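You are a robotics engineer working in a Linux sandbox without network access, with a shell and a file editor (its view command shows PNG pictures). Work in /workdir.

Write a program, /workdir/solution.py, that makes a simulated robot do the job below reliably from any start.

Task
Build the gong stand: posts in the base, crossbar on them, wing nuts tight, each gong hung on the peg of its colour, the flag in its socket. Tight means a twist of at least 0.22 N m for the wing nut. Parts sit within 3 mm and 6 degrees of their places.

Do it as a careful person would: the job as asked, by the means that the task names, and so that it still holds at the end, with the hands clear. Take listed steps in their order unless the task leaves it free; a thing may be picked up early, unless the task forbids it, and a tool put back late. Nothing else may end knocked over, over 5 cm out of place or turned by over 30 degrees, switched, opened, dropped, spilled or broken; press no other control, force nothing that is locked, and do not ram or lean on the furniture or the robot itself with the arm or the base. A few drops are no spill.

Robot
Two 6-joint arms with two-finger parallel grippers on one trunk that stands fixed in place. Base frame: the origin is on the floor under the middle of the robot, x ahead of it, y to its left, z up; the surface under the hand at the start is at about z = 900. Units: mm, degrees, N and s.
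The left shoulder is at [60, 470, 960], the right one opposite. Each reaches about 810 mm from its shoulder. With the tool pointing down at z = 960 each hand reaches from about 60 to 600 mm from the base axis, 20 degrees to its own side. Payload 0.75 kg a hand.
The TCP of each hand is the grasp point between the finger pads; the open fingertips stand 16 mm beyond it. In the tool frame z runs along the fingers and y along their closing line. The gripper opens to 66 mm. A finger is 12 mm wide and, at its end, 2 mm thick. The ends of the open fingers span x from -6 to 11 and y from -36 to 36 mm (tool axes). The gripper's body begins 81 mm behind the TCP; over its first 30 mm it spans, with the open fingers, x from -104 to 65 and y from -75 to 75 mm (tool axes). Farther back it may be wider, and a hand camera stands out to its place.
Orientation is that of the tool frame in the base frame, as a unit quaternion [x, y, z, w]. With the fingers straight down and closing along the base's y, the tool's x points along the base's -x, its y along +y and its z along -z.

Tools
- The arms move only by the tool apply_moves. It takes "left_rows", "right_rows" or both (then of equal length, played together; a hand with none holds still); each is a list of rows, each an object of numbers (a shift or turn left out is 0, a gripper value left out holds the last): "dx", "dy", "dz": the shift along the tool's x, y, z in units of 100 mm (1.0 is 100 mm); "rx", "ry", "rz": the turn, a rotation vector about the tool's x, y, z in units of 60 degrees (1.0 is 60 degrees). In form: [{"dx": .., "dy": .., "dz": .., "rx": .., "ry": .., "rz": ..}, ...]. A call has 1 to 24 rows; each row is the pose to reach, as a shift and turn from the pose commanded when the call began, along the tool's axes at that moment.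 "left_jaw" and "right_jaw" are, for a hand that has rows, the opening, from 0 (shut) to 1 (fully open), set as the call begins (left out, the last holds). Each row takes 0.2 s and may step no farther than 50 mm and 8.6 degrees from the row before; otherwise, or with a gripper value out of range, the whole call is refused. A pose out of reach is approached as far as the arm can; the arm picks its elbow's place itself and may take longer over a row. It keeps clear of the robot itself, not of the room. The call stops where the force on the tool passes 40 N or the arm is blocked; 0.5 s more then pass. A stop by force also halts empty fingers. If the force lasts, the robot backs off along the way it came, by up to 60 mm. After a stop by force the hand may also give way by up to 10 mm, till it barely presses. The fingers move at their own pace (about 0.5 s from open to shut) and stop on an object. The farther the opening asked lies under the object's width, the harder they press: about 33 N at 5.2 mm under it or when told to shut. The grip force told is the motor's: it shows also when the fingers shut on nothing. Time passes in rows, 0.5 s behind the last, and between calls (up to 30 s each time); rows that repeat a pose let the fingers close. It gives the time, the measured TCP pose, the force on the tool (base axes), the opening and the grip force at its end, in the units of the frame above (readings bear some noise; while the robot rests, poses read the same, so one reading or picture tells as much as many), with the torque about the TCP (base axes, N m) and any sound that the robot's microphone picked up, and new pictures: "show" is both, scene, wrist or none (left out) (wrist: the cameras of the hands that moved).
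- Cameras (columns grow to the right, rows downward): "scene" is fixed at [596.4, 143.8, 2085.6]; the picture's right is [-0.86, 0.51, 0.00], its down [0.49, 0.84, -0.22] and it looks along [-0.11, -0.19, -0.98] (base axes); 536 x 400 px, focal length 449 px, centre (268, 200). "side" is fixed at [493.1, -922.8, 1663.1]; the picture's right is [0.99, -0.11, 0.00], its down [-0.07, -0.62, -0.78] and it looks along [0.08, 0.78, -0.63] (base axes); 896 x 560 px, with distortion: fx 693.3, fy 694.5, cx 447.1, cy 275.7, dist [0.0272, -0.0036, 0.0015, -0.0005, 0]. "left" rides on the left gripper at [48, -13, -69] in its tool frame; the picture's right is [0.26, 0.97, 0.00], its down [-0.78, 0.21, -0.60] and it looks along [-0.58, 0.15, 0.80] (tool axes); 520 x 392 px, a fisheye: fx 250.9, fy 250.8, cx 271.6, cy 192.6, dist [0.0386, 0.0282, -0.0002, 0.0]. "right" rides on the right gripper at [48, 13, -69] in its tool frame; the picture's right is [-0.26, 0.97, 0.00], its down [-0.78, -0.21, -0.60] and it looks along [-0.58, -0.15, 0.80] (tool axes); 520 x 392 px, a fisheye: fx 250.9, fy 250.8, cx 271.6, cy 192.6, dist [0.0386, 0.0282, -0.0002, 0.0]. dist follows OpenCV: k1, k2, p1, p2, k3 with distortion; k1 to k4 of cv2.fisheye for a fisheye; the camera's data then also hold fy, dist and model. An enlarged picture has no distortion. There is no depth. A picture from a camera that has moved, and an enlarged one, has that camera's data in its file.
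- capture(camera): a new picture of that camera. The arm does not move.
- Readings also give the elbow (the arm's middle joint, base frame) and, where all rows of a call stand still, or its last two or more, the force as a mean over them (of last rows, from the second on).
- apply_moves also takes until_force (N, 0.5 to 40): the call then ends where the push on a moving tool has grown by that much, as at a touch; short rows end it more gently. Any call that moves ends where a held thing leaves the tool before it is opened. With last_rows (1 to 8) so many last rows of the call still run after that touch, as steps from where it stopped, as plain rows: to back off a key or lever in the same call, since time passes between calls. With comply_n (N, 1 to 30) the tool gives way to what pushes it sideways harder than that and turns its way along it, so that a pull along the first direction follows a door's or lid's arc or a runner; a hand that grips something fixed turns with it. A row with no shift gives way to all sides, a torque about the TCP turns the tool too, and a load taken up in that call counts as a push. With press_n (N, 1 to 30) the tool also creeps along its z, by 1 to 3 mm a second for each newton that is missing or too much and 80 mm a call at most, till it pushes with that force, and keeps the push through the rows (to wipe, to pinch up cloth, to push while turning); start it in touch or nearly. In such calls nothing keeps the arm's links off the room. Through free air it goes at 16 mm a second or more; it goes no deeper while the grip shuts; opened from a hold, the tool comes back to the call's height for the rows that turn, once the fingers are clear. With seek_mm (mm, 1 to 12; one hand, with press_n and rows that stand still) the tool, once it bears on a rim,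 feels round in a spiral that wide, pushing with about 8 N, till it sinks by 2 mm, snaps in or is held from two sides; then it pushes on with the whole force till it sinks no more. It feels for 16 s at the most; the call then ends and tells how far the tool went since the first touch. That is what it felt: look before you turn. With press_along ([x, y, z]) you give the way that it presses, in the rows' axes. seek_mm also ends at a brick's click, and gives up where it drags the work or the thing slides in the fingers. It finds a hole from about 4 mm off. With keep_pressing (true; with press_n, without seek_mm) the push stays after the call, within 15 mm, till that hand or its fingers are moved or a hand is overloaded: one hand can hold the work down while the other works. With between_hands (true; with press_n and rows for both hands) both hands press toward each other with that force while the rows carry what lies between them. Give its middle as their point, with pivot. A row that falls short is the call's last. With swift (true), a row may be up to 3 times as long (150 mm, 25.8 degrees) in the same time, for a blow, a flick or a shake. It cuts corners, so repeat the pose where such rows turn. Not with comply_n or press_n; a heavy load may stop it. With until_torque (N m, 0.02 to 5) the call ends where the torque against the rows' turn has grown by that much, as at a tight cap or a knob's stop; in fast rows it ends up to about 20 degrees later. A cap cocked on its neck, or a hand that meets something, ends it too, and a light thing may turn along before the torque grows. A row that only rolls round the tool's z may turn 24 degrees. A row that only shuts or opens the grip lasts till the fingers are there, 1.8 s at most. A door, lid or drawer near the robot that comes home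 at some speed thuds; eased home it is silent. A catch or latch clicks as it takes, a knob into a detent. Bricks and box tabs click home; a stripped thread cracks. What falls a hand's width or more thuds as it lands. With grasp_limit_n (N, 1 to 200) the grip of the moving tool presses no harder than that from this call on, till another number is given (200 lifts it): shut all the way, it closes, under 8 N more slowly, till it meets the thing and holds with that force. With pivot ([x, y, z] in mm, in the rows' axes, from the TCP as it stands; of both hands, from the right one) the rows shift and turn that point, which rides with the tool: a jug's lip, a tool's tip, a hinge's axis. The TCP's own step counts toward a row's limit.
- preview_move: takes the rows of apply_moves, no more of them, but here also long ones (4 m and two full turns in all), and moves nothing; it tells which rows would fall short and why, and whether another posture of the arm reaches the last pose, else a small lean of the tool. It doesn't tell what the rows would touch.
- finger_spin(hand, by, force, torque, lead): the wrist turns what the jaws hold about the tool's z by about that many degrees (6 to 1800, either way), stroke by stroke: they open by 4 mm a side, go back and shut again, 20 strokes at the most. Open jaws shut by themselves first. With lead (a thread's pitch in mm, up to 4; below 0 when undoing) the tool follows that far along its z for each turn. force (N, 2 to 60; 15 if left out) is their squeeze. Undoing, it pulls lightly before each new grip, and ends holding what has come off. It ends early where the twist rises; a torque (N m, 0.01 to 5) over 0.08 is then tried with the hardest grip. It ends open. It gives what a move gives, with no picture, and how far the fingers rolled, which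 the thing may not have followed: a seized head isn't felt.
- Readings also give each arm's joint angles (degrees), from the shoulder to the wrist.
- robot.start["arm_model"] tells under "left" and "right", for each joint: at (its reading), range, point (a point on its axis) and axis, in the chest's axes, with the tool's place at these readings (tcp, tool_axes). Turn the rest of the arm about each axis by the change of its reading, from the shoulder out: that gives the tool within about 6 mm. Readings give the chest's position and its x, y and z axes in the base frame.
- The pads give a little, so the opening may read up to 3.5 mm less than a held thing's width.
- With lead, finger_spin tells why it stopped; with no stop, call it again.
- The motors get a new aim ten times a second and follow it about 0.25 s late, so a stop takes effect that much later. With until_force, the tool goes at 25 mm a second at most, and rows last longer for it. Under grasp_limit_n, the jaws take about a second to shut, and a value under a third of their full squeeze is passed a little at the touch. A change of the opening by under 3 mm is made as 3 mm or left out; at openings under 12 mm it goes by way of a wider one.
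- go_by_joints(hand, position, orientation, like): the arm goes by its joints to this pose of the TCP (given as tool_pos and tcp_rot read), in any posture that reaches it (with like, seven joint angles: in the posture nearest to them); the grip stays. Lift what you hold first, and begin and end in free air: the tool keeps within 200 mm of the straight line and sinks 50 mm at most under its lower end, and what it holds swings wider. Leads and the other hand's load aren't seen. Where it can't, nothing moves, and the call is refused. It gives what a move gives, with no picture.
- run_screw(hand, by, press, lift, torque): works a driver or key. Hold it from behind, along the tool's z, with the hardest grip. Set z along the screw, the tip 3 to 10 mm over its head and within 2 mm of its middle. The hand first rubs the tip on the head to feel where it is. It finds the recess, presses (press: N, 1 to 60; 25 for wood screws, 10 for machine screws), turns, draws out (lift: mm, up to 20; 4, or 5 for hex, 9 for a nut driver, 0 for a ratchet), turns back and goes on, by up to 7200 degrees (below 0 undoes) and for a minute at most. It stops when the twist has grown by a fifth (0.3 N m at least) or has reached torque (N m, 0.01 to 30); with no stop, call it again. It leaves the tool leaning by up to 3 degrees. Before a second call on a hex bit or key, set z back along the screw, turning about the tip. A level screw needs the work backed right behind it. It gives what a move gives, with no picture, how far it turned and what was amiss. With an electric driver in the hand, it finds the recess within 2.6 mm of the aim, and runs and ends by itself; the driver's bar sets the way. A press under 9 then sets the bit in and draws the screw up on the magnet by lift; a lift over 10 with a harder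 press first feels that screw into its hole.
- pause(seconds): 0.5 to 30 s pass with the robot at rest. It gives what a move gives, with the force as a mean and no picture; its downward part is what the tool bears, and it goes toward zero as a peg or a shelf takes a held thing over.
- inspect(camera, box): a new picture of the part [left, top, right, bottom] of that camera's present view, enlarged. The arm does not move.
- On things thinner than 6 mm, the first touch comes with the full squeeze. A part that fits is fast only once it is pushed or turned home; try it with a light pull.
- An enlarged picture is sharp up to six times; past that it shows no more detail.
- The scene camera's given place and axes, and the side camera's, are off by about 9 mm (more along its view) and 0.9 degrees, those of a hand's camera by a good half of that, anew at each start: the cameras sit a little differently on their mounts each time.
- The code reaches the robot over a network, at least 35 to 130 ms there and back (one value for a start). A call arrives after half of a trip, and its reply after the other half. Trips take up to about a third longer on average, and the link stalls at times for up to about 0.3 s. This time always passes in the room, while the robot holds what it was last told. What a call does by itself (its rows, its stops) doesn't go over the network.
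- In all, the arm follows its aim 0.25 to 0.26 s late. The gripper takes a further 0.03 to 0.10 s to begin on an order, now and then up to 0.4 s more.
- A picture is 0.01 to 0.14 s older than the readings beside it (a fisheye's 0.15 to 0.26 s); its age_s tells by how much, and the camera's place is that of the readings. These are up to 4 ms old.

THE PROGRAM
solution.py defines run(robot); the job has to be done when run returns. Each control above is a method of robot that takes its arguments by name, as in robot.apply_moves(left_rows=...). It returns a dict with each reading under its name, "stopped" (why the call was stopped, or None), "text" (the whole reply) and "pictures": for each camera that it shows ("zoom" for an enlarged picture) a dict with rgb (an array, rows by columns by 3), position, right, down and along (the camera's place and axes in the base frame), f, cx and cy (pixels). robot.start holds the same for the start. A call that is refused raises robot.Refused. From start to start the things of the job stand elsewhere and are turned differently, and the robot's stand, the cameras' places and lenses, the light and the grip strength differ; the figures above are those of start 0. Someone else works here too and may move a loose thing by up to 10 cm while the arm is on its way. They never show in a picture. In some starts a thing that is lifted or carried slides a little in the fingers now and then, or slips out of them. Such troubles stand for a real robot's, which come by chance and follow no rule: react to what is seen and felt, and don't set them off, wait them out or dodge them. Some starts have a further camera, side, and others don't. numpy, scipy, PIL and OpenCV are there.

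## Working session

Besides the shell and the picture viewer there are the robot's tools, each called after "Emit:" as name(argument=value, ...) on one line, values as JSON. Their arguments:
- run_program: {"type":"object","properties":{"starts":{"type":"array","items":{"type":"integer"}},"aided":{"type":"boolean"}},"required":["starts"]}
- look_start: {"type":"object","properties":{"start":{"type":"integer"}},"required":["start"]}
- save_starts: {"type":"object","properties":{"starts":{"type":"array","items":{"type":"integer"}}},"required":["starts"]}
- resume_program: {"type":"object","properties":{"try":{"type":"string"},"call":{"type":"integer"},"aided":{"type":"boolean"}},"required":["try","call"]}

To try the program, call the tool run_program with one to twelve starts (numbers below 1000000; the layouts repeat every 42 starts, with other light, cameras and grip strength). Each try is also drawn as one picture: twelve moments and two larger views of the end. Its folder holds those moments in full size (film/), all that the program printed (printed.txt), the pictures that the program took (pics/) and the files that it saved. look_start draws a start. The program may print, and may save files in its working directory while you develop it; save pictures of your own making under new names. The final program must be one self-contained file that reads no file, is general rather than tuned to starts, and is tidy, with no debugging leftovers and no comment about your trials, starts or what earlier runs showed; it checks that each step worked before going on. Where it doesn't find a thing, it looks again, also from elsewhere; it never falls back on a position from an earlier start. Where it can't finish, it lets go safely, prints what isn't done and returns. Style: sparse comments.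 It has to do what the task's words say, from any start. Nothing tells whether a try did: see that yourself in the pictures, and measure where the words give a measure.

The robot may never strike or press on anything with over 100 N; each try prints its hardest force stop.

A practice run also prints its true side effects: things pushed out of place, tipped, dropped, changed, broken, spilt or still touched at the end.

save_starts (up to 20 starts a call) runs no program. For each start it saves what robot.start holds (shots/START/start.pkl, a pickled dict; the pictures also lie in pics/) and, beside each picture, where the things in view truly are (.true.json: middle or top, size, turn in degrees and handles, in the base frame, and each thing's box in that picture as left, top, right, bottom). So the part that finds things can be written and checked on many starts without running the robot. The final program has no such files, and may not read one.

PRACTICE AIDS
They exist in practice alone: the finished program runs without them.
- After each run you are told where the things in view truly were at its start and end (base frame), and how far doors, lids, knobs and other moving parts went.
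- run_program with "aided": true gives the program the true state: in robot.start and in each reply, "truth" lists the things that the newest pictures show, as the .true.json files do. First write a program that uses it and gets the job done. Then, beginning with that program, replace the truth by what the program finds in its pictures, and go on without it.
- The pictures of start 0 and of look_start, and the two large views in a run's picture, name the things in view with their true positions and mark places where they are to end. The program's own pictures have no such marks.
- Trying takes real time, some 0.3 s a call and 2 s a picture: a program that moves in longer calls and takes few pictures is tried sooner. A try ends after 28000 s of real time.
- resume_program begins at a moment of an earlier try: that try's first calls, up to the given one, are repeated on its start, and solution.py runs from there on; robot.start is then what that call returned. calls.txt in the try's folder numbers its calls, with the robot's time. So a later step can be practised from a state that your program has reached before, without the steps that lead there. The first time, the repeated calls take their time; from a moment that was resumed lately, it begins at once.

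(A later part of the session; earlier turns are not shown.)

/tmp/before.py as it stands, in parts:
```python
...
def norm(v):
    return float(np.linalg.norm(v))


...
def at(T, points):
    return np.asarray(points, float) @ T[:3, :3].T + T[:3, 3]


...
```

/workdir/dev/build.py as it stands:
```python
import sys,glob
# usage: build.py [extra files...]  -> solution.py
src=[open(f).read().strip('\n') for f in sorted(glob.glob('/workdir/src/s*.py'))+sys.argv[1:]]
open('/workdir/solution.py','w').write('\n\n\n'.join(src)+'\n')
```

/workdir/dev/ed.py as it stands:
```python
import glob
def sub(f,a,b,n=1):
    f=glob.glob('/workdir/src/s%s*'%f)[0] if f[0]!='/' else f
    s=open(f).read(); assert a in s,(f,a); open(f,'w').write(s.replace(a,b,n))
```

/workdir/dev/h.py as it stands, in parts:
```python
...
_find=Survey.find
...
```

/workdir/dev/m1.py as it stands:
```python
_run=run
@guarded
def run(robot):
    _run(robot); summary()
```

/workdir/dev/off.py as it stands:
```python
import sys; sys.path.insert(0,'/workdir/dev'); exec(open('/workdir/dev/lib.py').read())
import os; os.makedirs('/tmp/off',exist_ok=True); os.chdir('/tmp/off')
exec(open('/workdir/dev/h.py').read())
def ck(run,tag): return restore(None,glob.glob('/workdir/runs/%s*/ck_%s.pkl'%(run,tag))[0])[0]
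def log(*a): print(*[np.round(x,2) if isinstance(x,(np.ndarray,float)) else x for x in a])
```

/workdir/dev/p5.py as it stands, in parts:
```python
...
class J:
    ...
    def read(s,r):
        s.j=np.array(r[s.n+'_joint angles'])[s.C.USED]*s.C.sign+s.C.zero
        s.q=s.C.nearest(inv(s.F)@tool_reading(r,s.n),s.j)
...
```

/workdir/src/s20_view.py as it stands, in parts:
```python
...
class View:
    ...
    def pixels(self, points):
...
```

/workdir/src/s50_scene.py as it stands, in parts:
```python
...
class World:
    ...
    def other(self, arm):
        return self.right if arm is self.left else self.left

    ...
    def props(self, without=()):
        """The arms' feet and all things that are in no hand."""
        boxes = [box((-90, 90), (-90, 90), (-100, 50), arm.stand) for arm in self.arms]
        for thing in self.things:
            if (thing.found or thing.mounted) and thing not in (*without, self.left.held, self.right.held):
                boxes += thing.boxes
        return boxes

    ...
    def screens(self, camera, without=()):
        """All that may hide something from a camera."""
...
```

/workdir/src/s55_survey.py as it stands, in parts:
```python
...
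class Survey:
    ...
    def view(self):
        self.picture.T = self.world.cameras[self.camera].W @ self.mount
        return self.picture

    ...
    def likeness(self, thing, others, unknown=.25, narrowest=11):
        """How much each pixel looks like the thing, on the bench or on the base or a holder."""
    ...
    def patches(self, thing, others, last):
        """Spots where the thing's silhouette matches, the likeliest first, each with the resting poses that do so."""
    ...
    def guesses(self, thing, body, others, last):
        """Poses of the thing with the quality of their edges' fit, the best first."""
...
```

```bash
cd /workdir; cat src/s60_handle.py
```

```text
# ---------------------------------------------------------------- looking, picking and passing

Hold = collections.namedtuple("Hold", "cost arm grip q W play", defaults=(PLAY,))


def joint_cost(a, b):
    return np.abs(a - b) @ (1, 1, 1, .5, .5, .3) / 100


def park(arm, ask_way=True):
    q, other = np.array([25.0 * arm.side, -14, 96, 0, 95, 0]), arm.world.other(arm)
    try:
        if np.abs(arm.q - q).max() > 4:
            arm.travel(q)
    except NoWay:
        if other.held or not ask_way:
            raise
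        park(other, False)
        arm.travel(q)


def go(arm, q):
    """Travels there; the other arm makes room if it has to."""
    other = arm.world.other(arm)
    if not other.held and arm.gaps(q, other.boxes(), arm.width, arm.load())[0] < 14:
        park(other)
    try:
        arm.travel(q)
    except NoWay:
        if other.held:
            raise
        park(other)
        arm.travel(q)


def vantage(arm, points, distances, cost_of, keep_off=(), count=4000):
    """A posture from which the arm's camera sees the points; cost_of rates ways from them to the camera and joints."""
    world, point = arm.world, points.mean(0)
    ways = unit(RNG.normal(size=(count, 3)) + unit(arm.stand[:3, 3] + 400 * Z - point))
    sight = unit(np.array([-.2, .06 * arm.side, 1]) + RNG.normal(size=(count, 3)) * .08)
    spin = RNG.normal(size=(count, 3))
    bases = [np.stack([z, unit(np.cross(z, y)), unit(np.cross(z, np.cross(z, y)))], -1)
             for z, y in ((-ways, spin), (sight, Y))]
    W = np.tile(np.eye(4), (count, 1, 1))
    W[:, :3, :3] = bases[0] @ bases[1].swapaxes(1, 2)
    eyes = point + ways * RNG.uniform(*distances, (count, 1))
    W[:, :3, 3] = eyes - W[:, :3, :3] @ arm.camera.T[:3, 3]
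    both, margin = arm.solve(W)
    k, branch = np.nonzero((margin > 3) & (W[:, 0, 3, None] > 190))
    q = both[k, branch]
    cost = cost_of(ways[k], q) + joint_cost(q, arm.q)
    boxes, screens = sum(world.obstacles(arm), list(keep_off)), world.screens(arm.name)
    screens = [(shape, T) for shape, T in screens if norm(T[:3, 3] - arm.W[:3, 3]) > 40]
    order = np.argsort(cost)[:300]
    best, least = None, np.inf
    for i in order[arm.gaps(q[order], boxes, arm.width, arm.load()) > 14][:25]:
        hidden = np.any([shape.hides(at(inv(T), eyes[k[i]]), at(inv(T), points), -1) for shape, T in screens], 0)
        if cost[i] + 10 * hidden.mean() < least:
            best, least = q[i], cost[i] + 10 * hidden.mean()
    if best is None:
        raise NoWay("no place for the %s camera" % arm.name)
    return best


def calibrate(arm, marks):
    """Learns how the camera sits and how the joints' zeros are off; tells whether the pictures then agree."""
    world, shots = arm.world, []
    still = world.base, world.bar, world.gong_holder, world.post_holder
    for mark in marks:
        def cost_of(ways, q):
            fresh = [np.linalg.norm((q - seen) * (1, 1, 1, 1, 1, .4), axis=1) for seen, _, _ in shots]
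            return 30 * np.maximum(.6 - ways[:, 2], 0) - np.min(fresh + [np.full(len(q), 100)], 0) / 20

        go(arm, vantage(arm, mark[None], (200, 300) if shots else (260, 340), cost_of))
        view = world.picture(arm.name)
        shots.append((arm.q, arm.reply, view))
        world.observe(view, arm.name, *still, slack=(3, 1), least=.37)
        for thing in still:
            world.observe(view, arm.name, thing, least=.55)
    # Only the fingers stay dark through all the pictures.
    fingers, brightest = copy.copy(view), np.max([view.image for _, _, view in shots], 0)
    fingers.maps, fingers.image = {}, np.maximum(brightest, .5 * np.median(brightest))
    fingers.rgb = fingers.image.astype(np.uint8)
    if not world.observe(fingers, arm.name, arm.tool, slack=(3, .1), least=.7):
        return False
    agreeing = 0
    for _, reply, view in shots:
        arm.take_readings(reply)
        verdicts = [world.observe(view, arm.name, thing, least=.55) for thing in still]
        agreeing += verdicts.count(True) >= max(1, verdicts.count(False))
        view.maps.clear()
    return agreeing >= len(shots) - 1


def reaches(arm, tools, way, back=40):
    """The arm's joints at tool poses, backed off from them and moved along the way; and how awkward that is."""
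    moved = tools.copy()
    moved[..., :3, 3] += way
    both, margin = arm.solve(np.stack([tools, backed(tools, back), moved], -3))
    margin, both = np.minimum(margin.min(-2), 40 - np.ptp(both, axis=-3).max(-1)), both.swapaxes(-2, -3)
    cost = 12 / (1 + np.abs(margin) / 4) + joint_cost(both[..., 0, :], arm.q) / 2
    return both, np.where(margin > 0, cost, np.inf)


def holds(arm, poses, way, grips, boxes, play, suits=lambda W: 0):
    """The grips with which an arm can have a thing at one of the poses, move it along the way, and come or go empty."""
    if not grips:
        return []
    tools = np.array(poses) @ np.array([grip.T for grip in grips])[:, None]
    both, costs = reaches(arm, tools, way)
    both = both.reshape(len(grips), -1, 3, 6)
    blind = 8 * np.maximum(-tools[..., :3, 0] @ unit(way), 0)
    costs = (costs + (blind + [suits(W) for W in poses])[..., None]).reshape(len(grips), -1)
    widths, found = np.array([grip.width for grip in grips]), {}
    for rank, choice in enumerate(costs.argsort(1).T[:16]):
        wanted = np.isfinite(costs[np.arange(len(grips)), choice])
        wanted &= [rank < 3 or k not in found for k in range(len(grips))]
        for width in set(widths[wanted]):
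            i = np.flatnonzero(wanted & (widths == width))
            gap = np.full(len(i), np.inf)
            for mix, room in (((1, 0, 0), play), ((.7, .3, 0), play), ((0, 1, 0), play), ((0, 0, 1), 0)):
                free = gap > .5
                gap[free] = np.minimum(gap[free], arm.gaps(mix @ both[i[free], choice[i[free]]], boxes, width + room))
            for k, g in zip(i[gap > .5], gap[gap > .5]):
                hold = Hold(costs[k, choice[k]] + 14 / (1 + g) + grips[k].cost, arm, grips[k], both[k, choice[k], 0],
                            poses[choice[k] // 2], play)
                found[k] = min(hold, found.get(k, hold), key=COST)
    return sorted(found.values(), key=COST)


def can_share(first, second, room):
    """Whether two hands can hold a thing at once, the second coming in and the first going off."""
    return first.T[:3, 2] @ second.T[:3, 2] < .3 and all(
        hand_cloud(round(a.width + PLAY)).gaps([backed(a.T, d) for d in (0, 20, 45)],
                                               placed_boxes(hand_boxes(b.width), b.T)).min() > room
        for a, b in ((first, second), (second, first)))


def meeting(thing, giver, given, taker, taken, boxes, count=600):
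    """Joints of both arms for passing a thing low over the bench, or None."""
    world = giver.world
    across = unit(given.T[:3, 2] - taken.T[:3, 2])
    R = (Rotation.from_rotvec(RNG.normal(size=(count, 3)) * .45).as_matrix() @ frame(-giver.side * Y, X)
         @ turns(2, RNG.uniform(0, 360, count)) @ frame(across, RNG.normal(size=3)).T)
    spot = world.base.centre + RNG.uniform((-170, -130, 60), (10, 130, 290), (count, 3))
    W = np.tile(np.eye(4), (count, 1, 1))
    W[:, :3, :3], W[:, :3, 3] = R, spot - R @ thing.kind.centre
    cost, joints = (spot[:, 2] - world.table) / 60 + np.maximum(80 - world.inland(spot), 0) / 15, []
    for arm, grip in ((giver, given), (taker, taken)):
        both, costs = reaches(arm, W @ grip.T, 5 * Z, 60)
        cost = cost + costs.min(1)
        joints.append(both[np.arange(count), costs.argmin(1)])
    for order in np.array_split(np.argsort(cost)[:np.isfinite(cost).sum()], 6):
        order = order[thing.kind.cloud.gaps(W[order], boxes) > 14]
        for arm, grip, q in ((giver, given, joints[0]), (taker, taken, joints[1])):
            for k in (0, 1):
                order = order[arm.gaps(q[order, k], boxes, grip.width + PLAY) > 12]
        if len(order):
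            return joints[0][order[0], 0], joints[1][order[0], 0]
    return None


def free_spots(world, thing, boxes, count=2500):
    """Poses in which a thing could lie on the bench, and how cramped it is there."""
    spots = RNG.uniform((230, -330, world.table + 2), (world.base.centre[0] + 60, 330, world.table + 2), (count, 3))
    poses = np.tile(np.eye(4), (count, 1, 1))
    poses[:, :3, :3], poses[:, :3, 3] = turns(2, RNG.uniform(0, 360, count)), spots
    rests = [T for T in thing.kind.rests if abs(T[2, 2] - thing.kind.rests[0][2, 2]) < .1]
    poses = poses @ max(rests, key=lambda T: T[2, :3] @ thing.W[2, :3])
    room = np.min([box_distance(at(inv(T), spots), half) for T, half in boxes[1:]] + [world.inland(spots) - 15], 0)
    good = np.flatnonzero(room > 12)
    good = good[thing.kind.cloud.gaps(poses[good], boxes[1:]) > 8]
    return poses[good], np.maximum(60 - room[good], 0) / 3


def relay(world, thing, starts, ends, boxes):
    """A first hold, and one to lay the thing down so that it can be taken up in a grip that ends the job."""
    poses, cramped = free_spots(world, thing, boxes)
    groups, total = [], cramped
    for group in (starts, ends):
        group = [h for h in group if len(poses) and
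                 hand_cloud(round(h.grip.width + PLAY)).gaps(poses[0] @ h.grip.T, boxes[:1])[0] > 2][:24]
        if not group:
            return None
        total = total + np.min([h.cost + reaches(h.arm, poses @ h.grip.T, 30 * Z)[1].min(1) for h in group], 0)
        groups.append(group)
    options = []
    for k in np.argsort(total)[:min(40, np.isfinite(total).sum())]:
        downs, ups = ([(h.cost + there.cost, h, there) for arm in world.arms for there in
                       holds(arm, [poses[k]], 30 * Z, [h.grip for h in group if h.arm is arm], boxes, PLAY)
                       for h in group if h.arm is arm and h.grip is there.grip] for group in groups)
        options += [(cost + min(map(COST, ups)) + cramped[k], a, b) for cost, a, b in downs if ups]
        if len(options) > 8:
            break
    return min(options, key=COST)[1:] if options else None


def plan(world, thing, goals, way, lift, suits, play):
    """The hold of a thing where it is now, and the next: at a goal, in the other hand or on a free spot."""
    boxes, kind = world.fixed_boxes([thing]), thing.kind
    holder = next((arm for arm in world.arms if arm.held is thing), None)
    if holder:
        starts = [Hold(0.0, holder, Grip(inv(thing.W) @ holder.W, holder.grip.width), holder.q, thing.W)]
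    else:
        starts = [h for arm in world.arms for h in holds(arm, [thing.W], lift, kind.grips, boxes, play)]
    ends = [h for arm in world.arms for h in
            holds(arm, goals, way, kind.grips + [h.grip for h in starts if arm is holder], boxes, 6, suits)]
    starts, ends = sorted(starts, key=COST), sorted(ends, key=COST)
    chains = [(a.cost + b.cost - a.grip.cost, a, b) for a in starts for b in ends
              if a.arm is b.arm and a.grip is b.grip]
    passable, room = kind.size > 50, 3.5 + 2 * thing.fumbled
    first_room = room - 1.5 * bool(holder)
    chains += [(a.cost + b.cost + 25, a, b) for a in starts for b in ends
               if passable and a.arm is not b.arm and a.grip.T[:3, 2] @ b.grip.T[:3, 2] < .3]
    for _, a, b in sorted(chains, key=COST)[:1500]:
        if a.arm is b.arm or (can_share(a.grip, b.grip, first_room)
                              and meeting(thing, a.arm, a.grip, b.arm, b.grip, boxes)):
            return a, b
    for a, b in sorted(itertools.product(starts[:8], ends[:8]), key=lambda pair: pair[0].cost + pair[1].cost):
        helper = world.other(a.arm)
        for grip in kind.grips if a.arm is b.arm and passable else ():
            if (grip.cost < 10 and can_share(a.grip, grip, first_room) and can_share(grip, b.grip, room)
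                    and meeting(thing, a.arm, a.grip, helper, grip, boxes)
                    and meeting(thing, helper, grip, b.arm, b.grip, boxes)):
                return a, Hold(0.0, helper, grip, None, None)
    return relay(world, thing, starts, ends, boxes)


def close_on(arm, thing, grip):
    """Comes the last way in, shuts the fingers and checks that the thing is between them."""
    world = arm.world
    arm.line(backed(thing.W @ grip.T, 22))
    arm.settle(backed(thing.W @ grip.T, 22), 1.5)
    if world.look(arm.name, [thing])[0] is False:
        arm.line(backed(arm.W, 30))
        raise Lost(thing)
    W = thing.W @ grip.T
    arm.line(W, 6)
    arm.settle(W, .9, tries=4)
    if grip.skims and hand_cloud(round(arm.width)).gaps(W, world.fixed_boxes([thing]))[0] < 2.5:
        arm.line(shifted(W, -1.5 * Z), touching=True)
    opening = arm.width
    arm.set_jaw(0)
    if not -grip.yields < arm.width - grip.width < 2.5:
        arm.set_jaw(opening)
        arm.line(backed(arm.W, 40))
        raise Lost(thing)
    arm.grip = grip._replace(width=arm.width)


def reach_for(hold, thing):
    arm, grip = hold.arm, hold.grip
    arm.set_jaw(grip.width + hold.play)
    go(arm, arm.nearest(backed(thing.W @ grip.T, 40), hold.q))
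    if not any(arm.world.look(arm.name, [thing], slacks=[(2, 3)])):
        raise Lost(thing)
    close_on(arm, thing, grip)


def take_over(arm, thing):
    """From now on the thing rides in this hand, centred between its pads."""
    pinch = arm.W @ pose((4.5, 0, 10))
    thing.attach(arm.tool)
    thing.loosen((.4, 1, .4, 2, 1.5, 2), pinch)
    rest = arm.W @ inv(arm.grip.T)
    arm.world.beliefs.tell(Marker(thing, inv(rest) @ pinch), arm.tool, pinch, (9, .3, 9, 2.5, 30, 2.5))
    arm.held, thing.mounted = thing, False


def pick(hold, thing, lift):
    arm, support = hold.arm, thing.parent
    reach_for(hold, thing)
    take_over(arm, thing)
    arm.line(shifted(arm.W, lift), 6, touching=True)
    if support:
        support.loosen((1, 1, 0, 0, 0, .7))
    check_held(arm)


def check_held(arm):
    """Measures anew how the thing sits in the fingers, as it may have slid."""
    world, thing = arm.world, arm.held
    for slide in (1.5, 4, 8):
        thing.loosen(slide * np.array([1, .05, 1, .3, 2, .3]), arm.W @ pose((4.5, 0, 10)))
        if world.look(arm.name, [thing], slacks=[(1, 1)])[0] is not False:
            return
    if not world.look("scene", [thing])[0]:
        raise Slipped(arm)


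def let_go(arm, clear=45):
    thing, arm.held = arm.held, None
    if thing.parent is arm.tool:
        thing.attach(None)
    arm.set_jaw(arm.width + 10)
    with contextlib.suppress(NoWay):
        arm.line(backed(arm.W, clear))


def put_down(hold):
    arm = hold.arm
    thing, world = arm.held, arm.world
    go(arm, arm.nearest(shifted(hold.W, 30 * Z) @ inv(thing.W) @ arm.W, hold.q))
    check_held(arm)
    W = hold.W @ inv(thing.W) @ arm.W
    arm.line(W, 6)
    arm.settle(W, 1.2, tries=3)
    let_go(arm)
    thing.loosen((2, 2, 2, 4, 4, 4), pose(thing.centre))
    world.lay(thing)
    if not world.look(arm.name, [thing])[0]:
        raise Lost(thing)


def shed(arm):
    """Empties a hand whose hold can't be trusted; what is still in it and not in its seat goes to a free spot."""
    world, thing = arm.world, arm.held
    if arm.width > 2 and not (thing.place and thing.in_place()):
        arm.grip = arm.grip._replace(width=arm.width)
        boxes, inside = world.fixed_boxes(), inv(arm.W) @ thing.W
        spots, cramped = free_spots(world, thing, boxes)
        for spot in spots[np.argsort(cramped + np.linalg.norm(spots[:, :3, 3] - arm.W[:3, 3], axis=1) / 30)[:60]]:
            W = pose(spot[:3, 3], frame(unit(spot[:3, 3] - arm.stand[:3, 3]) - 2 * Z, arm.W[:3, 1]))
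            W[2, 3] += world.table + 6 - min(at(W @ inside, thing.kind.points)[:, 2].min(), W[2, 3] - 25)
            found = holds(arm, [W @ inside], 30 * Z, [arm.grip._replace(T=inv(inside))], boxes, PLAY)
            if found:
                go(arm, arm.nearest(shifted(W, 30 * Z), found[0].q))
                arm.line(W, 6)
                break
    thing.found = False
    let_go(arm, 30)


def pass_to(taker, grip, thing):
    world = taker.world
    giver = world.other(taker)
    given = giver.grip._replace(T=inv(thing.W) @ giver.W)
    joints = meeting(thing, giver, given, taker, grip, world.fixed_boxes(), 3000)
    if not joints:
        raise Trouble("no room to pass the %s" % thing.name)
    if taker.gaps(taker.q, giver.boxes(joints[0]), taker.width)[0] < 14:
        park(taker)
    go(giver, joints[0])
    check_held(giver)
    taker.set_jaw(grip.width + PLAY)
    taker.travel(taker.nearest(backed(thing.W @ grip.T, 60), joints[1]))
    world.look(taker.name, [thing], slacks=[(2, 2), (4, 4)])
    try:
        close_on(taker, thing, grip)
    except Lost:
        thing.fumbled += 1
        raise Trouble("the %s hand missed the %s" % (taker.name, thing.name))
    take_over(taker, thing)
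    let_go(giver, 55)
    check_held(taker)


def pushes(world, thing, boxes):
    """Shifts along the bench that are free for a thing, and how cramped it would lie after them."""
    shifts = np.array([length * rot(Z, a) @ X for a in range(0, 360, 15) for length in (30, 50, 75)])
    sweep = np.array([[shifted(thing.W, share * shift + 2 * Z) for share in (.25, .5, .75, 1)] for shift in shifts])
    need = min(thing.kind.cloud.gaps(shifted(thing.W, 2 * Z), boxes)[0] - .7, 1)
    ends = thing.centre + shifts
    free = (thing.kind.cloud.gaps(sweep, boxes).reshape(-1, 4).min(1) > need) & (
        world.inland(ends) > min(world.inland(thing.centre) + 5, 25))
    room = np.min([box_distance(at(inv(T), ends + up * Z), half) for T, half in boxes for up in (50, 110)], 0)
    cost = (np.maximum(60 - world.inland(ends), 0) - room.clip(max=120)) / 3
    cost -= thing.kind.cloud.gaps(sweep[:, -1], boxes)
    return shifts[free], cost[free]


def rake(world, thing, count=20000):
    """Draws a thing that no grip reaches into the open: the fingertips push it from behind, or bear on it if flat."""
    boxes, points = world.fixed_boxes([thing]), at(thing.W, thing.kind.points)
    shifts, cramped = pushes(world, thing, boxes[1:])
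    floor, height, options = points[:, 2].min(), np.ptp(points[:, 2]), []
    for arm, width, on_top in itertools.product(world.arms, (0, 14), {False, height < 12}) if len(shifts) else ():
        k = RNG.integers(len(shifts), size=count)
        ahead, W = unit(shifts[k]), np.tile(np.eye(4), (count, 1, 1))
        lean, towards, roll = RNG.uniform((0, 0, 0), (55, 360, 360), (count, 3)).T
        W[:, :3, :3] = turns(2, towards) @ turns(1, 180 - lean) @ turns(2, roll)
        tips = box_points((-.3, 9.4), (-width / 2 - 2.6, width / 2 + 2.6), [16]) @ W[:, :3, :3].swapaxes(1, 2)
        lowest = tips[np.arange(count), tips[..., 2].argmin(1)]
        if on_top:
            face = points[points[:, 2] > floor + height / 2]
            W[:, :3, 3] = .7 * face[RNG.integers(len(face), size=count)] + .3 * face.mean(0) - lowest + Z
        else:
            W[:, :3, 3] = thing.centre - ahead * RNG.uniform(6, thing.kind.size / 2 + 10, (count, 1)) - tips.mean(1)
            W[:, 2, 3] = floor + np.clip(height / 3 - 1, .3, 4) - lowest[:, 2]
        cost = cramped[k] + 6 * on_top + lean / 10 + np.ptp(tips[..., 2], axis=1) + 5 * (not width)
        cost += 6 * np.abs((W[:, :3, 1] * ahead).sum(1))
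        both, costs = reaches(arm, W, shifts[k])
        cost, q = cost + costs.min(1), both[np.arange(count), costs.argmin(1)]
        for order in np.array_split(np.argsort(cost)[:np.isfinite(cost).sum()], 12):
            if not on_top:
                gap = hand_cloud(width).gaps(W[order], thing.boxes)
                order = order[(gap > 2) & (gap < 7)]
                order = order[arm.gaps(q[order, 1], thing.boxes, width) > 2]
            for mix in ((1, 0, 0), (0, 0, 1), (.5, 0, .5), (0, 1, 0)):
                order = order[arm.gaps(mix @ q[order], boxes, width) > .5]
            if len(order):
                i = order[0]
                options.append((cost[i], arm, width, q[i, 0], inv(thing.W) @ W[i], shifts[k[i]], on_top))
                break
    if not options:
        raise Trouble("no hand gets at the %s" % thing.name)
    _, arm, width, q, T, shift, on_top = min(options, key=COST)
    arm.set_jaw(width)
    go(arm, arm.nearest(backed(thing.W @ T, 40), q))
    arm.line(backed(thing.W @ T, 22))
    world.look(arm.name, [thing])
    W = thing.W @ T
    arm.line(W, 6)
    arm.settle(W, .9, tries=4)
    W = shifted(W, -Z * (5 if on_top else 1.5 * (height < 8)))
    arm.line(W, touching=True)
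    arm.line(shifted(W, shift), 6, W, touching=True)
    thing.put(shifted(thing.W, shift), 6 * [5])
    arm.line(backed(shifted(arm.W, 4 * Z - 4 * unit(shift)), 30), touching=True)


def move_out(world, thing, lift):
    """Where no plan serves, a loose thing is taken in any grip and let go on a free spot, or else raked out."""
    if thing.parent is None:
        boxes = world.fixed_boxes([thing])
        found = [h for arm in world.arms for h in holds(arm, [thing.W], lift, thing.kind.grips, boxes, PLAY / 2)]
        if found:
            pick(min(found, key=COST), thing, lift)
        else:
            rake(world, thing)
    for arm in world.arms:
        if arm.held:
            shed(arm)


def bring(world, thing, goals, way, lift, suits=lambda W: 0):
    """Gets a thing into a hand that can put it at one of the goals; returns that hold."""
    for _ in range(7):
        pair = (plan(world, thing, goals, way, lift, suits, PLAY)
                or plan(world, thing, goals, way, lift, suits, PLAY / 2))
        if not pair:
            if world.trim_clutter():
                continue
            move_out(world, thing, lift)
            raise Lost(thing)
        now, then = pair
        if now.arm.held is not thing:
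            pick(now, thing, lift)
        elif then.arm is not now.arm:
            pass_to(then.arm, then.grip, thing)
        elif any(then.W is goal for goal in goals):
            return then
        else:
            put_down(then)
    raise Trouble("the %s can't be brought to its place" % thing.name)
```

```bash
cd /workdir/dev; export OMP_NUM_THREADS=1 OPENBLAS_NUM_THREADS=1 PYTHONPATH=.:$PYTHONPATH; python3 - <<'E'
from ed import sub
sub('55','''        props = self.world.props()
        for rows in patches:''','''        props = self.world.props()
        twins = [self.view.pixels(other.centre) for other in self.world.things if other.found and other.kind is kind]
        for rows in patches:''')
sub('55','''                found.append((fit.quality - 1.5 / max(fit.support, 1) - overlap / 10, W))''','''                if all(norm(self.view.pixels(at(W, kind.centre)) - twin) > 13 for twin in twins):
                    found.append((fit.quality - 1.5 / max(fit.support, 1) - overlap / 10, W))''')
sub('55','''        twins = [other for other in world.things if other.found and other.kind is thing.kind]
        for quality, W in guesses[:4]:
            centre, tilt = at(W, thing.kind.centre), 10 if thing.kind.grips else 1
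            if quality < .3 or any(norm(centre - twin.centre) < 14 for twin in twins):
                continue
''','''        for W in [W for quality, W in guesses[:4] if quality >= .3]:
            centre, tilt = at(W, thing.kind.centre), 10 if thing.kind.grips else 1
''')
E
python3 build.py h.py m1.py; cat h.py; ls ../runs/041_start100 | grep -v '^f[0-9]' | head -40; grep -n -i "nut" ../runs/041_start100/log.txt | head -20 | cut -c1-200
```

```text
# ---- dev harness
import resource, pickle, io, time, sys, glob, traceback
DOWN=np.diag([-1.0,1,-1])
np.set_printoptions(precision=2,suppress=True,linewidth=200)
T0=time.time(); LOGF=[]
def log(*a):
    LOGF.append('[%d %.0f/%.0f] '%(NCALL[0],SIMT[0],time.time()-T0)+' '.join(str(np.round(x,2)) if isinstance(x,(np.ndarray,float)) else str(x) for x in a))
    open('log.txt','a').write(LOGF[-1]+'\n')
NCALL=[0]; SIMT=[0]; TRUTH={}
class Counting:
    def __init__(s,r): s.r=r; s.start=r.start; s.Refused=r.Refused
    def __getattr__(s,n):
        def f(**k):
            r=getattr(s.r,n)(**k); NCALL[0]+=1
            if r.get('stopped'): log('STOP',n,r['stopped'])
            if 'sound' in r or 'ound' in r.get('text',''): log('SOUND',r.get('sound'),[l for l in r['text'].split('\n') if 'ound' in l])
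            if 't' in r: SIMT[0]=r['t']
            if r.get('truth'): TRUTH['last']=r['truth']
            return r
        return f
NPIC=[0]
def _note(self,view,camera,thing,placed,others,fit):
    NPIC[0]+=1; name=getattr(thing,'name','fingers').replace(' ','_')
    im=view.rgb[:,:,::-1].astype(np.uint8)
    for d,col in((np.zeros(6),(0,0,255)),(fit.d,(0,255,0))):
        for p in fit.outline(view,d).uv[::1 if col[1] else 2]: cv2.circle(im,tuple(int(x*16) for x in p),10,col,-1,cv2.LINE_AA,4)
    ids={id(t.kind.shape):i for i,t in enumerate(self.things)}; ids.update({id(FINGERS[1]):'f1',id(FINGERS[-1]):'f-1',id(HAND_SHAPE):'h',id(FOREARM_SHAPE):'a',id(OWN_HAND_SHAPE):'o'})
    pickle.dump(dict(call=NCALL[0],camera=camera,name=name,T=view.T,focal=view.focal,centre=view.centre,dist=view.dist,placed=[(ids[id(a)],b) for a,b in placed],others=[(ids[id(a)],b) for a,b in others],cov=fit.root@fit.root.T,pivot=fit.pivot,d=fit.d,q=fit.quality,sup=fit.support,sum=int(view.rgb.sum())),open('fits.pkl','ab'))
    cv2.putText(im,'%.2f'%fit.quality,(4,30),0,.5,(0,255,255),1)
    cv2.imwrite('f%04d_%s_%s.jpg'%(NCALL[0],camera,name),im,[1,75])
    log('  fit',camera,name,'q %.2f sup %d'%(fit.quality,fit.support),fit.d.round(1),'sd',np.sqrt(np.diag(fit.root@fit.root.T)).round(1))
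_fit_init=Fit.__init__
def _fit_init2(s,*a,**k):
    _fit_init(s,*a,**k); f=sys._getframe(1)
    if f.f_code.co_name=='observe' and NOTE[0]: L=f.f_locals; _note(L['self'],L['view'],L['camera'],L['thing'],L['placed'],L['others'],s)
Fit.__init__=_fit_init2; NOTE=[True]
class _P(pickle.Pickler):
    def persistent_id(s,o):
        if isinstance(o,Counting): return ('robot',)
        if isinstance(o,Kind): return ('kind',s.kinds[id(o)])
        if isinstance(o,type) and globals().get(o.__name__) is o and o.__module__==World.__module__: return ('cls',o.__name__)
    def reducer_override(s,o):
        if type(o).__module__==World.__module__ and not isinstance(o,(type,tuple)) and hasattr(o,'__dict__') and not callable(o):
            return object.__new__,(type(o),),o.__dict__
        if isinstance(o,(Grip,Hold,Place,Step)): return type(o),tuple(o)
        return NotImplemented
def checkpoint(w,tag,extra=None):
    f=open('ck_%s.pkl'%tag,'wb'); p=_P(f); p.kinds={id(t.kind):i for i,t in enumerate(w.things)}
    for v in w.whole.values(): v.maps={}
    p.dump((w,NCALL[0],extra)); f.close(); log('CHECKPOINT',tag,'call',NCALL[0],'rss',resource.getrusage(0).ru_maxrss//1000)
def restore(robot,path):
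    class Rb: start=pickle.load(open('/workdir/shots/0/start.pkl','rb'))
    kinds=[t.kind for t in World(Rb).things]
    class U(pickle.Unpickler):
        def persistent_load(s,i): return robot if i[0]=='robot' else kinds[i[1]] if i[0]=='kind' else globals()[i[1]]
    w,NCALL[0],extra=U(open(path,'rb')).load(); w.threaded=getattr(w,'threaded',set()); w.tight=set(w.tight)
    for t in w.things: t.fumbled=getattr(t,'fumbled',0)
    return w,extra
GONG_SLOT=dict(white=(0,-38),yellow=(58,38),orange=(-58,38),red=(-58,-38),green=(0,38),blue=(58,-38))
def from_truth(w,T):
    g=lambda n:[t for t in T if t['name']==n]
    def put(th,t,z=900,sg=(2,2,.1,.05,.05,1.5)):
        R=rot(Z,t['yaw']); c=np.array(t['centre'])-R@th.kind.centre; c[2]=z
        th.put(pose(c,R),sg); th.found=True
    b=dict(g('gong stand base')[0]); b['yaw']=b['yaw']%180-180; put(w.base,b); put(w.bar,g('crossbar')[0])
    ps=g('square post'); fl=g('wind flag')[0]; ps.sort(key=lambda t:-norm(np.subtract(t['centre'],fl['centre'])))
    put(w.post_holder,ps[1])
    t=g('white gong')[0]; put(w.gong_holder,dict(yaw=t['yaw'],centre=t['centre']+rot(Z,t['yaw'])@(0,38,0)))
    for p,x in zip(w.posts,(-50,0)): p.put(w.post_holder.W@pose((x,0,5)),(.5,.5,.2,.7,.7,1.5),w.post_holder); p.found=True
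    w.flag.put(w.post_holder.W@pose((50,0,4.7)),(.4,.4,.3,2,2,4),w.post_holder); w.flag.found=True
    for c,th in w.gongs.items(): th.put(w.gong_holder.W@pose((*GONG_SLOT[c],5)),(.5,.3,.2,1,.3,.7),w.gong_holder); th.found=True
    for n,t in zip(w.nuts,g('wing nut')):
        W=pose((*t['centre'][:2],908.5),rot(Z,t['yaw'])@rot(X,90))@pose((0,0,-11.5)); n.put(W,(2,.1,2,1,3,6)); n.found=True
    w.front=w.bar.centre[0]-30
def guarded(f):
    def run(robot):
        try: f(Counting(robot))
        except Exception: log(traceback.format_exc()); print(traceback.format_exc()[-900:])
        print('calls',NCALL[0],'real %.0f'%(time.time()-T0))
    return run
def snap(w,tag,points,cam='side',margin=30):
    p=w.robot.start['pictures'].get(cam) if 'pictures' in w.robot.start else None
    v=w.whole[cam]; uv=v.pixels(np.reshape(points,(-1,3))); c=uv.mean(0); h=np.ptp(uv,axis=0).max()/2+margin*v.scale(np.reshape(points,(-1,3))[0])
    b=np.clip([c[0]-h*1.6,c[1]-h,c[0]+h*1.6,c[1]+h],0,[v.width,v.height]*2)
    r=w.robot.inspect(camera=cam,box=b.tolist()); cv2.imwrite('s%04d_%s.jpg'%(NCALL[0],tag),r['pictures']['zoom']['rgb'][:,:,::-1])
def tr(name):
    return [(t['centre'],t['yaw']) for t in TRUTH.get('last',[]) if name in t['name']]
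_send=Arm.send
def _send2(self,aims,jaw=None,**how):
    r=_send(self,aims,jaw,**how)
    open('moves.txt','a').write(' '.join(map(str,[NCALL[0],self.side,*self.aim.round(3),*self.q.round(3),*self.wrench,*self.way.round(2),*self.bias.round(3),self.width]))+'\n')
    return r
Arm.send=_send2

def _report(self,t):
    tb=traceback.extract_tb(t.__traceback__); log('TROUBLE',type(t).__name__,t,'<'.join(f.name for f in tb[:0:-1] if f.name!='g'), '' if isinstance(t,Trouble) else 'BUG '+''.join(traceback.format_tb(t.__traceback__)[-3:]))
def _wrap(name,owner=None):
    f=getattr(owner,name) if owner else globals()[name]
    def g(*a,**k):
        t=time.time(); r=f(*a,**k)
        if name=='plan': log('plan %.1fs'%(time.time()-t),a[1].name,*[(h.arm.name,round(float(h.cost),1),h.grip.T[:3,2].round(1),h.grip.T[:3,3].round()) for h in r or ()])
        elif owner is Seat: log('seat',name,a[1:] if name=='hover' else '',a[0].misses().ravel().round(1),a[0].arm.wrench[:3],'doubt %.1f'%max(a[0].doubts(),key=COST)[0])
        elif name=='pull_tight': log(name,*r,a[0].width,a[0].wrench)
        elif name=='close_on': log('closed',a[0].name,a[1].name,a[0].width,a[2].width)
        else: log(name,'%.1fs'%(time.time()-t),*[getattr(x,'name','') for x in a],r,*[x.centre.round() for x in a if isinstance(x,Thing)])
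        return r
    setattr(owner,name,g) if owner else globals().__setitem__(name,g)
for _n in ('plan','close_on','pass_to','put_down','shed','pull_tight','refind','draw_near','locate','calibrate','second_look','is_at','look_over'): _wrap(_n)
_rake=rake
def rake(w,t):
    log('RAKE',t.name,t.centre.round()); _rake(w,t)
for _n in ('hover','touched','release','watch','probe'): _wrap(_n,Seat)

_tv=top_view
def top_view(w,c):
    v=_tv(w,c); cv2.imwrite('top%04d.jpg'%NCALL[0],v.rgb[:,:,::-1]); pickle.dump(dict(rgb=v.rgb,f=v.focal[0],position=v.T[:3,3],cx=v.centre[0]+.5,cy=v.centre[1]+.5,right=X,down=-Y,along=-Z),open('top%04d.pkl'%NCALL[0],'wb')); return v

_attempt=attempt; STAGES=[]; NATT=[0]; CKTAG=['']
def attempt(w,step,trouble,afresh):
    k=[s for st in STAGES for s in st].index(step) if STAGES else -1
    if trouble is None and w.robot: checkpoint(w,CKTAG[0]+str(k),ORDER)
    log('STEP',k,step.name)
    try: return _attempt(w,step,trouble,afresh)
    except Exception as t: _report(w,t); raise
_stages=stages_of; ORDER=[]
def stages_of(w):
    st=_stages(w)
    if not ORDER: ORDER[:]=[w.things.index(s.thing) for s in st[2]]
    elif ORDER!=[w.things.index(s.thing) for s in st[2]]:
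        n=[w.things[i] for i in ORDER]; P=functools.partial
        st[2]=[s._replace(thing=a,do=P(start_nut,w,a,p)) for s,a,p in zip(st[2],n,w.posts)]; st[3]=[s._replace(thing=a,do=P(tighten,w,a,p)) for s,a,p in zip(st[3],n,w.posts)]
    STAGES[:]=st
    log(*[(th.name,th.centre[:2].round().tolist()) for th in w.things],w.pegs); return st
DROPPED=collections.Counter(); DROPS={}; DR=np.random.default_rng(); _send3=Arm.send; DROPAT=[None]
def _send4(self,aims,jaw=None,**how):
    key=self.held and self.held.name.split()[-1]
    if key and DROPS.get(key,0)>DROPPED[id(self.held)] and jaw is None and not self.world.other(self).held and len(aims)>4 and DR.random()<(.55 if len(aims)>11 else .22):
        DROPPED[id(self.held)]+=1; n=DR.integers(1,len(aims)); _send3(self,aims[:n],**how); log('FORCED DROP',self.held.name,self.held.centre.round())
        held,self.held=self.held,None; _send3(self,[self.aim]*3,self.width+5); _send3(self,[self.aim]*3,0); self.held=held; aims=[self.aim]
    return _send3(self,aims,jaw,**how)
Arm.send=_send4
_find=Survey.find
def _find2(s,thing,last=None):
    t=time.time(); r=_find(s,thing,last); log('find',s.camera,thing.name,r,thing.centre.round(),thing.W[2,:3].round(1),'%.0fs'%(time.time()-t)); return r
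Survey.find=_find2
def summary(): print('troubles',list(collections.Counter(l.split('TROUBLE ')[1][:44] for l in LOGF if 'TROUBLE' in l).items())[:6],'sim',SIMT[0])

_bp=best_pose; WORLD=[None]
def best_pose(clues,table):
    t=time.time(); q,W=_bp(clues,table); ims=[]
    for c in clues:
        v=c.whole; k=300/max(v.width,v.height); im=cv2.resize(v.rgb,None,fx=k,fy=k,interpolation=cv2.INTER_CUBIC)[:,:,::-1].copy()
        for p in Outline(v,[(c.kind.shape,W)],c.screens,c.spot).uv: cv2.circle(im,tuple(int(x*16) for x in (p+.5)*k),10,(0,255,0),-1,cv2.LINE_AA,4)
        ims.append(cv2.copyMakeBorder(im[:300,:300],0,300-min(len(im),300),0,300-min(im.shape[1],300),0))
    im=np.hstack(ims); cv2.putText(im,'%.2f'%q,(4,20),0,.6,(0,255,255),2); cv2.imwrite('h%04d.jpg'%NCALL[0],im)
    if WORLD[0]:
        w=WORLD[0]; ids={id(t.kind.shape):i for i,t in enumerate(w.things)}; ids.update({id(FINGERS[1]):'f1',id(FINGERS[-1]):'f-1',id(HAND_SHAPE):'h',id(FOREARM_SHAPE):'a',id(OWN_HAND_SHAPE):'o'})
        pickle.dump([dict(rgb=c.whole.rgb.copy(),T=c.whole.T,focal=c.whole.focal,centre=c.whole.centre,spot=c.spot,kind=ids[id(c.kind.shape)],screens=[(ids[id(a)],b) for a,b in c.screens],q=q,W=W) for c in clues],open('h%04d.pkl'%NCALL[0],'wb'))
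    log('HUNT %.2f %.0fs'%(q,time.time()-t),clues[0].spot.round(),at(W,clues[0].kind.centre).round(),W[2,:3].round(1)); return q,W
_spots=Survey.clues
def _spots2(s,thing,last,tried):
    r=_spots(s,thing,last,tried); WORLD[0]=s.world; log('spots',s.camera,thing.name,last.round(),[x.spot.round().tolist() for x in r[:4]]); return r
Survey.clues=_spots2
calls.txt
ck_0.pkl
ck_1.pkl
ck_2.pkl
ck_3.pkl
ck_4.pkl
film
film.png
fits.pkl
h0308.jpg
h0308.pkl
h0405.jpg
h0405.pkl
h0447.jpg
h0447.pkl
h0492.jpg
h0492.pkl
h0497.jpg
h0497.pkl
h0502.jpg
h0502.pkl
h0507.jpg
h0507.pkl
h0515.jpg
h0515.pkl
h0522.jpg
h0522.pkl
h0527.jpg
h0527.pkl
h0535.jpg
h0535.pkl
h0539.jpg
h0539.pkl
h0551.jpg
h0551.pkl
h0555.jpg
h0555.pkl
h0562.jpg
h0562.pkl
h0567.jpg
99:[68 172/189]   fit scene wing_nut q 0.65 sup 50 [ 0.2  0.2 -0.1  0.1 -1.2  0.4] sd [ 2.6  2.7  1.6 10.   3.8  2.6]
100:[68 172/189] find scene wing nut True [ 354. -166.  909.] [-0.  1.  0.] 23s
101:[69 172/211]   fit scene wing_nut q 0.63 sup 48 [-0.1 -0.4 -0.7  2.  -0.   0.5] sd [ 2.7  2.7  7.4 12.3 12.3  2.6]
102:[69 172/211] find scene wing nut True [ 358. -158.  924.] [-0.  1.  0.] 22s
103:[69 172/212] ('base', [525.0, 18.0]) ('crossbar', [415.0, 30.0]) ('flag', [549.0, -367.0]) ('gong holder', [469.0, 328.0]) ('post holder', [542.0, -302.0]) ('post', [536.0, -253.0]) ('post', [542.
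297:[281 483/558] STEP 3 a wing nut on its stud
298:[281 483/567] plan 8.9s wing nut ('right', 4.0, array([ 0., -1., -0.]), array([ 0., 10., 22.])) ('right', 5.6, array([ 0., -1., -0.]), array([ 0., 10., 22.]))
299:[286 503/577]   fit right wing_nut q 0.03 sup 2 [-0.4  0.1 -0.2  0.3  1.2  0.3] sd [2.3 2.8 4.5 3.7 3.9 3.2]
300:[286 503/577]   fit right wing_nut q 0.01 sup 0 [-0.2  0.2 -0.2 -0.1 -0.1  0.2] sd [2.3 2.8 4.5 3.7 3.9 3.2]
301:[286 503/577] TROUBLE Lost the wing nut is not where it was thought to be reach_for<pick<bring<fetch<start_nut<attempt 
302:[286 503/577] STEP 3 a wing nut on its stud
303:[303 517/633] spots scene wing nut [ 361. -156.  924.] [[350.0, -224.0, 910.0], [463.0, -185.0, 911.0], [479.0, 22.0, 911.0], [477.0, -28.0, 911.0]]
305:[308 553/660]   fit right wing_nut q 0.60 sup 55 [ 0.8 -0.2 -1.   2.4 -0.2  0.9] sd [2.1 2.1 2.1 3.8 3.8 3.8]
306:[310 564/666]   fit right wing_nut q 0.72 sup 64 [-0.  -1.2  0.4 -2.3  2.4  0.5] sd [1.8 1.5 1.9 2.1 1.8 1.7]
307:[310 564/666] second_look 5.9s  wing nut True [ 350. -226.  908.]
308:[310 564/666] locate 81.3s  wing nut  None [ 349. -226.  908.]
309:[310 564/666] refind 88.5s  wing nut None [ 349. -226.  908.]
310:[310 564/671] plan 5.0s wing nut ('right', 28.3, array([-0.2, -1. ,  0. ]), array([ 3., 13., 22.])) ('right', 29.8, array([-0.2, -1. ,  0. ]), array([ 3., 13., 22.]))
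311:[314 576/678]   fit right wing_nut q 0.59 sup 55 [-1.   0.7  0.   0.4  3.8  0.5] sd [2.2 2.2 2.2 3.1 3.2 3.1]
312:[317 578/680]   fit right wing_nut q 0.59 sup 54 [-0.2 -0.1  0.2  0.4  2.5  0.3] sd [1.1 1.  1.3 1.3 1.4 1.2]
```

```bash
cd /workdir/dev; export OMP_NUM_THREADS=1 OPENBLAS_NUM_THREADS=1 PYTHONPATH=.:$PYTHONPATH; cat > tw.py <<'E'
import sys
src=open('/workdir/dev/kinsim.py').read().split("if __name__")[0]
pre=src.split('\n')
exec(src)
for s in sys.argv[1:]:
    w=ck(s,'0'); S=w.first; old=[n.centre.round() for n in w.nuts]
    w.look=lambda *a,**k:[True]
    for n in w.nuts: n.found=False
    for n in w.nuts:
        t=time.time(); ok=_find(S,n); print(s,ok,n.centre.round(),'%.0fs'%(time.time()-t),old)
E
sed -n 1,40p kinsim.py | cut -c1-220; python3 tw.py 041_start100 041_start101 2>&1 | tail -8
```

```text
# kinematic stand-in for the robot: tests planning and routing only
exec(open('/workdir/dev/off.py').read())
import numpy as np
EXPECT={}; STROKES=collections.Counter(); ROWS=[0]; NR=np.random.default_rng(1)
def _send(self,aims,jaw=None,**how):
    ROWS[0]+=len(aims)+2.5
    if jaw is not None: self.width=max(jaw,EXPECT.pop('w',0)) if jaw==0 else jaw
    self.aim=aims[-1]; self.joints.read=self.aim+(NR.normal(size=6)*.05 if jaw is None else 0); self.joints.nudge(0); self.wrench=np.zeros(6)
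Arm.send=_send
Arm.lag=lambda s,q,w:np.zeros(6)
Arm.go_by_joints=lambda s,q:s.send([q])
_obs=World.observe; NOTE[0]=False
World.look=lambda s,c,things,*a,**k:[True]*len(things)
World.picture=lambda *a,**k:None
World.observe=lambda *a,**k:True
_co=close_on
def close_on(arm,thing,grip): EXPECT['w']=grip.width-.7; _co(arm,thing,grip)
_to=take_over
def take_over(arm,thing):
    _to(arm,thing); P=arm.W@pose((4.5,0,10)); d=NR.normal(size=6)*(.6,0,.6,.5,1.2,.5)
    thing.T=inv(arm.W)@P@twist(d,0*Z)@inv(P)@thing.W
def turn_fork(arm,fork,span):
    arm.play(arm.path_through([fork(a) for a in np.linspace(0,span,30)[1:]]),touching=True)
    STROKES[arm.name]+=1
    if STROKES[arm.name]%3==0:
        n=min(arm.world.nuts,key=lambda n:norm(n.centre-arm.W[:3,3])); n.T[2,3]=126.5; return span-40,True
    return span,False
pull_tight=lambda arm,s,c:(10,.5)
_rel=Seat.release
def release(s,*a):
    s.thing.T=inv(s.arm.W)@shifted(s.goal(),-Z*3.2*('gong' in s.thing.name)); _rel(s,*a)
Seat.probe=lambda s:None
Seat.doubts=lambda s:[(0,X)]
Seat.release=release
def world_of(s):
    class Rb: start=start(s)
    w=World(Rb); T=truth(s); w.robot=None
    from_truth(w,T); w.pegs=dict(zip(COLOURS,PEGS))
    for t in w.things: t.fade(0); t.loosen(6*[.01])
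    v=w.whole['scene']
041_start100 True [ 354. -166.  909.] 5s [array([ 354., -166.,  909.]), array([ 358., -158.,  924.])]
041_start100 True [ 456. -203.  909.] 5s [array([ 354., -166.,  909.]), array([ 358., -158.,  924.])]
041_start101 True [ 406. -410.  908.] 2s [array([ 407., -410.,  908.]), array([ 346., -150.,  908.])]
041_start101 True [ 346. -150.  908.] 2s [array([ 407., -410.,  908.]), array([ 346., -150.,  908.])]
```

```bash
cd /workdir/dev; export OMP_NUM_THREADS=1 OPENBLAS_NUM_THREADS=1 PYTHONPATH=.:$PYTHONPATH; cat > tw2.py <<'E'
import sys
src=open('/workdir/dev/kinsim.py').read().split("if __name__")[0]
exec(src)
w=ck(sys.argv[1],'0'); S=w.first
w.nuts[1].found=False; n=w.nuts[1]
P,step=S.patches(n,w.screens('scene'),None)
for rows in P[:8]: print(round(float(rows[0][0]),2),at(rows[0][1],n.kind.centre).round())
for q,W in S.guesses(n,[(n.kind.shape,np.eye(4))],w.screens('scene'),None)[:8]: print('g %.2f'%q,at(W,n.kind.centre).round(),W[2,:3].round(1))
im=S.view.rgb[:,:,::-1].astype(np.uint8); like=S.likeness(n,w.screens('scene'))
uv=S.view.pixels(np.array([400,-200,905.])).astype(int)
c=lambda a:a[uv[1]-110:uv[1]+110,uv[0]-110:uv[0]+110]
cv2.imwrite('/workdir/dev/m.png',cv2.resize(np.hstack([c(im),np.dstack(3*[np.uint8(c(like)*255)])]),None,fx=2.5,fy=2.5,interpolation=cv2.INTER_CUBIC))
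E
python3 tw2.py 041_start100 2>&1 | tail -18
```

```text
0.83 [ 455. -201.  908.]
0.59 [ 506. -253.  911.]
0.57 [398. 371. 911.]
0.51 [396. 307. 911.]
0.66 [763.  42. 908.]
0.5 [551.  50. 911.]
0.5 [497. -17. 911.]
0.64 [ 609. -218.  908.]
g 0.49 [ 456. -202.  908.] [0. 1. 0.]
g 0.28 [ 457. -203.  910.] [ 0.  1. -0.]
g 0.27 [792. -93. 911.] [-0.  0.  1.]
g 0.27 [610. 486. 908.] [0. 1. 0.]
g 0.26 [ 456. -203.  909.] [-0.   0.9 -0.5]
g 0.22 [ 606. -196.  908.] [ 0.  1. -0.]
g 0.22 [ 617. -194.  909.] [-0.  1.  0.]
g 0.21 [494.   5. 911.] [ 0. -0.  1.]
```

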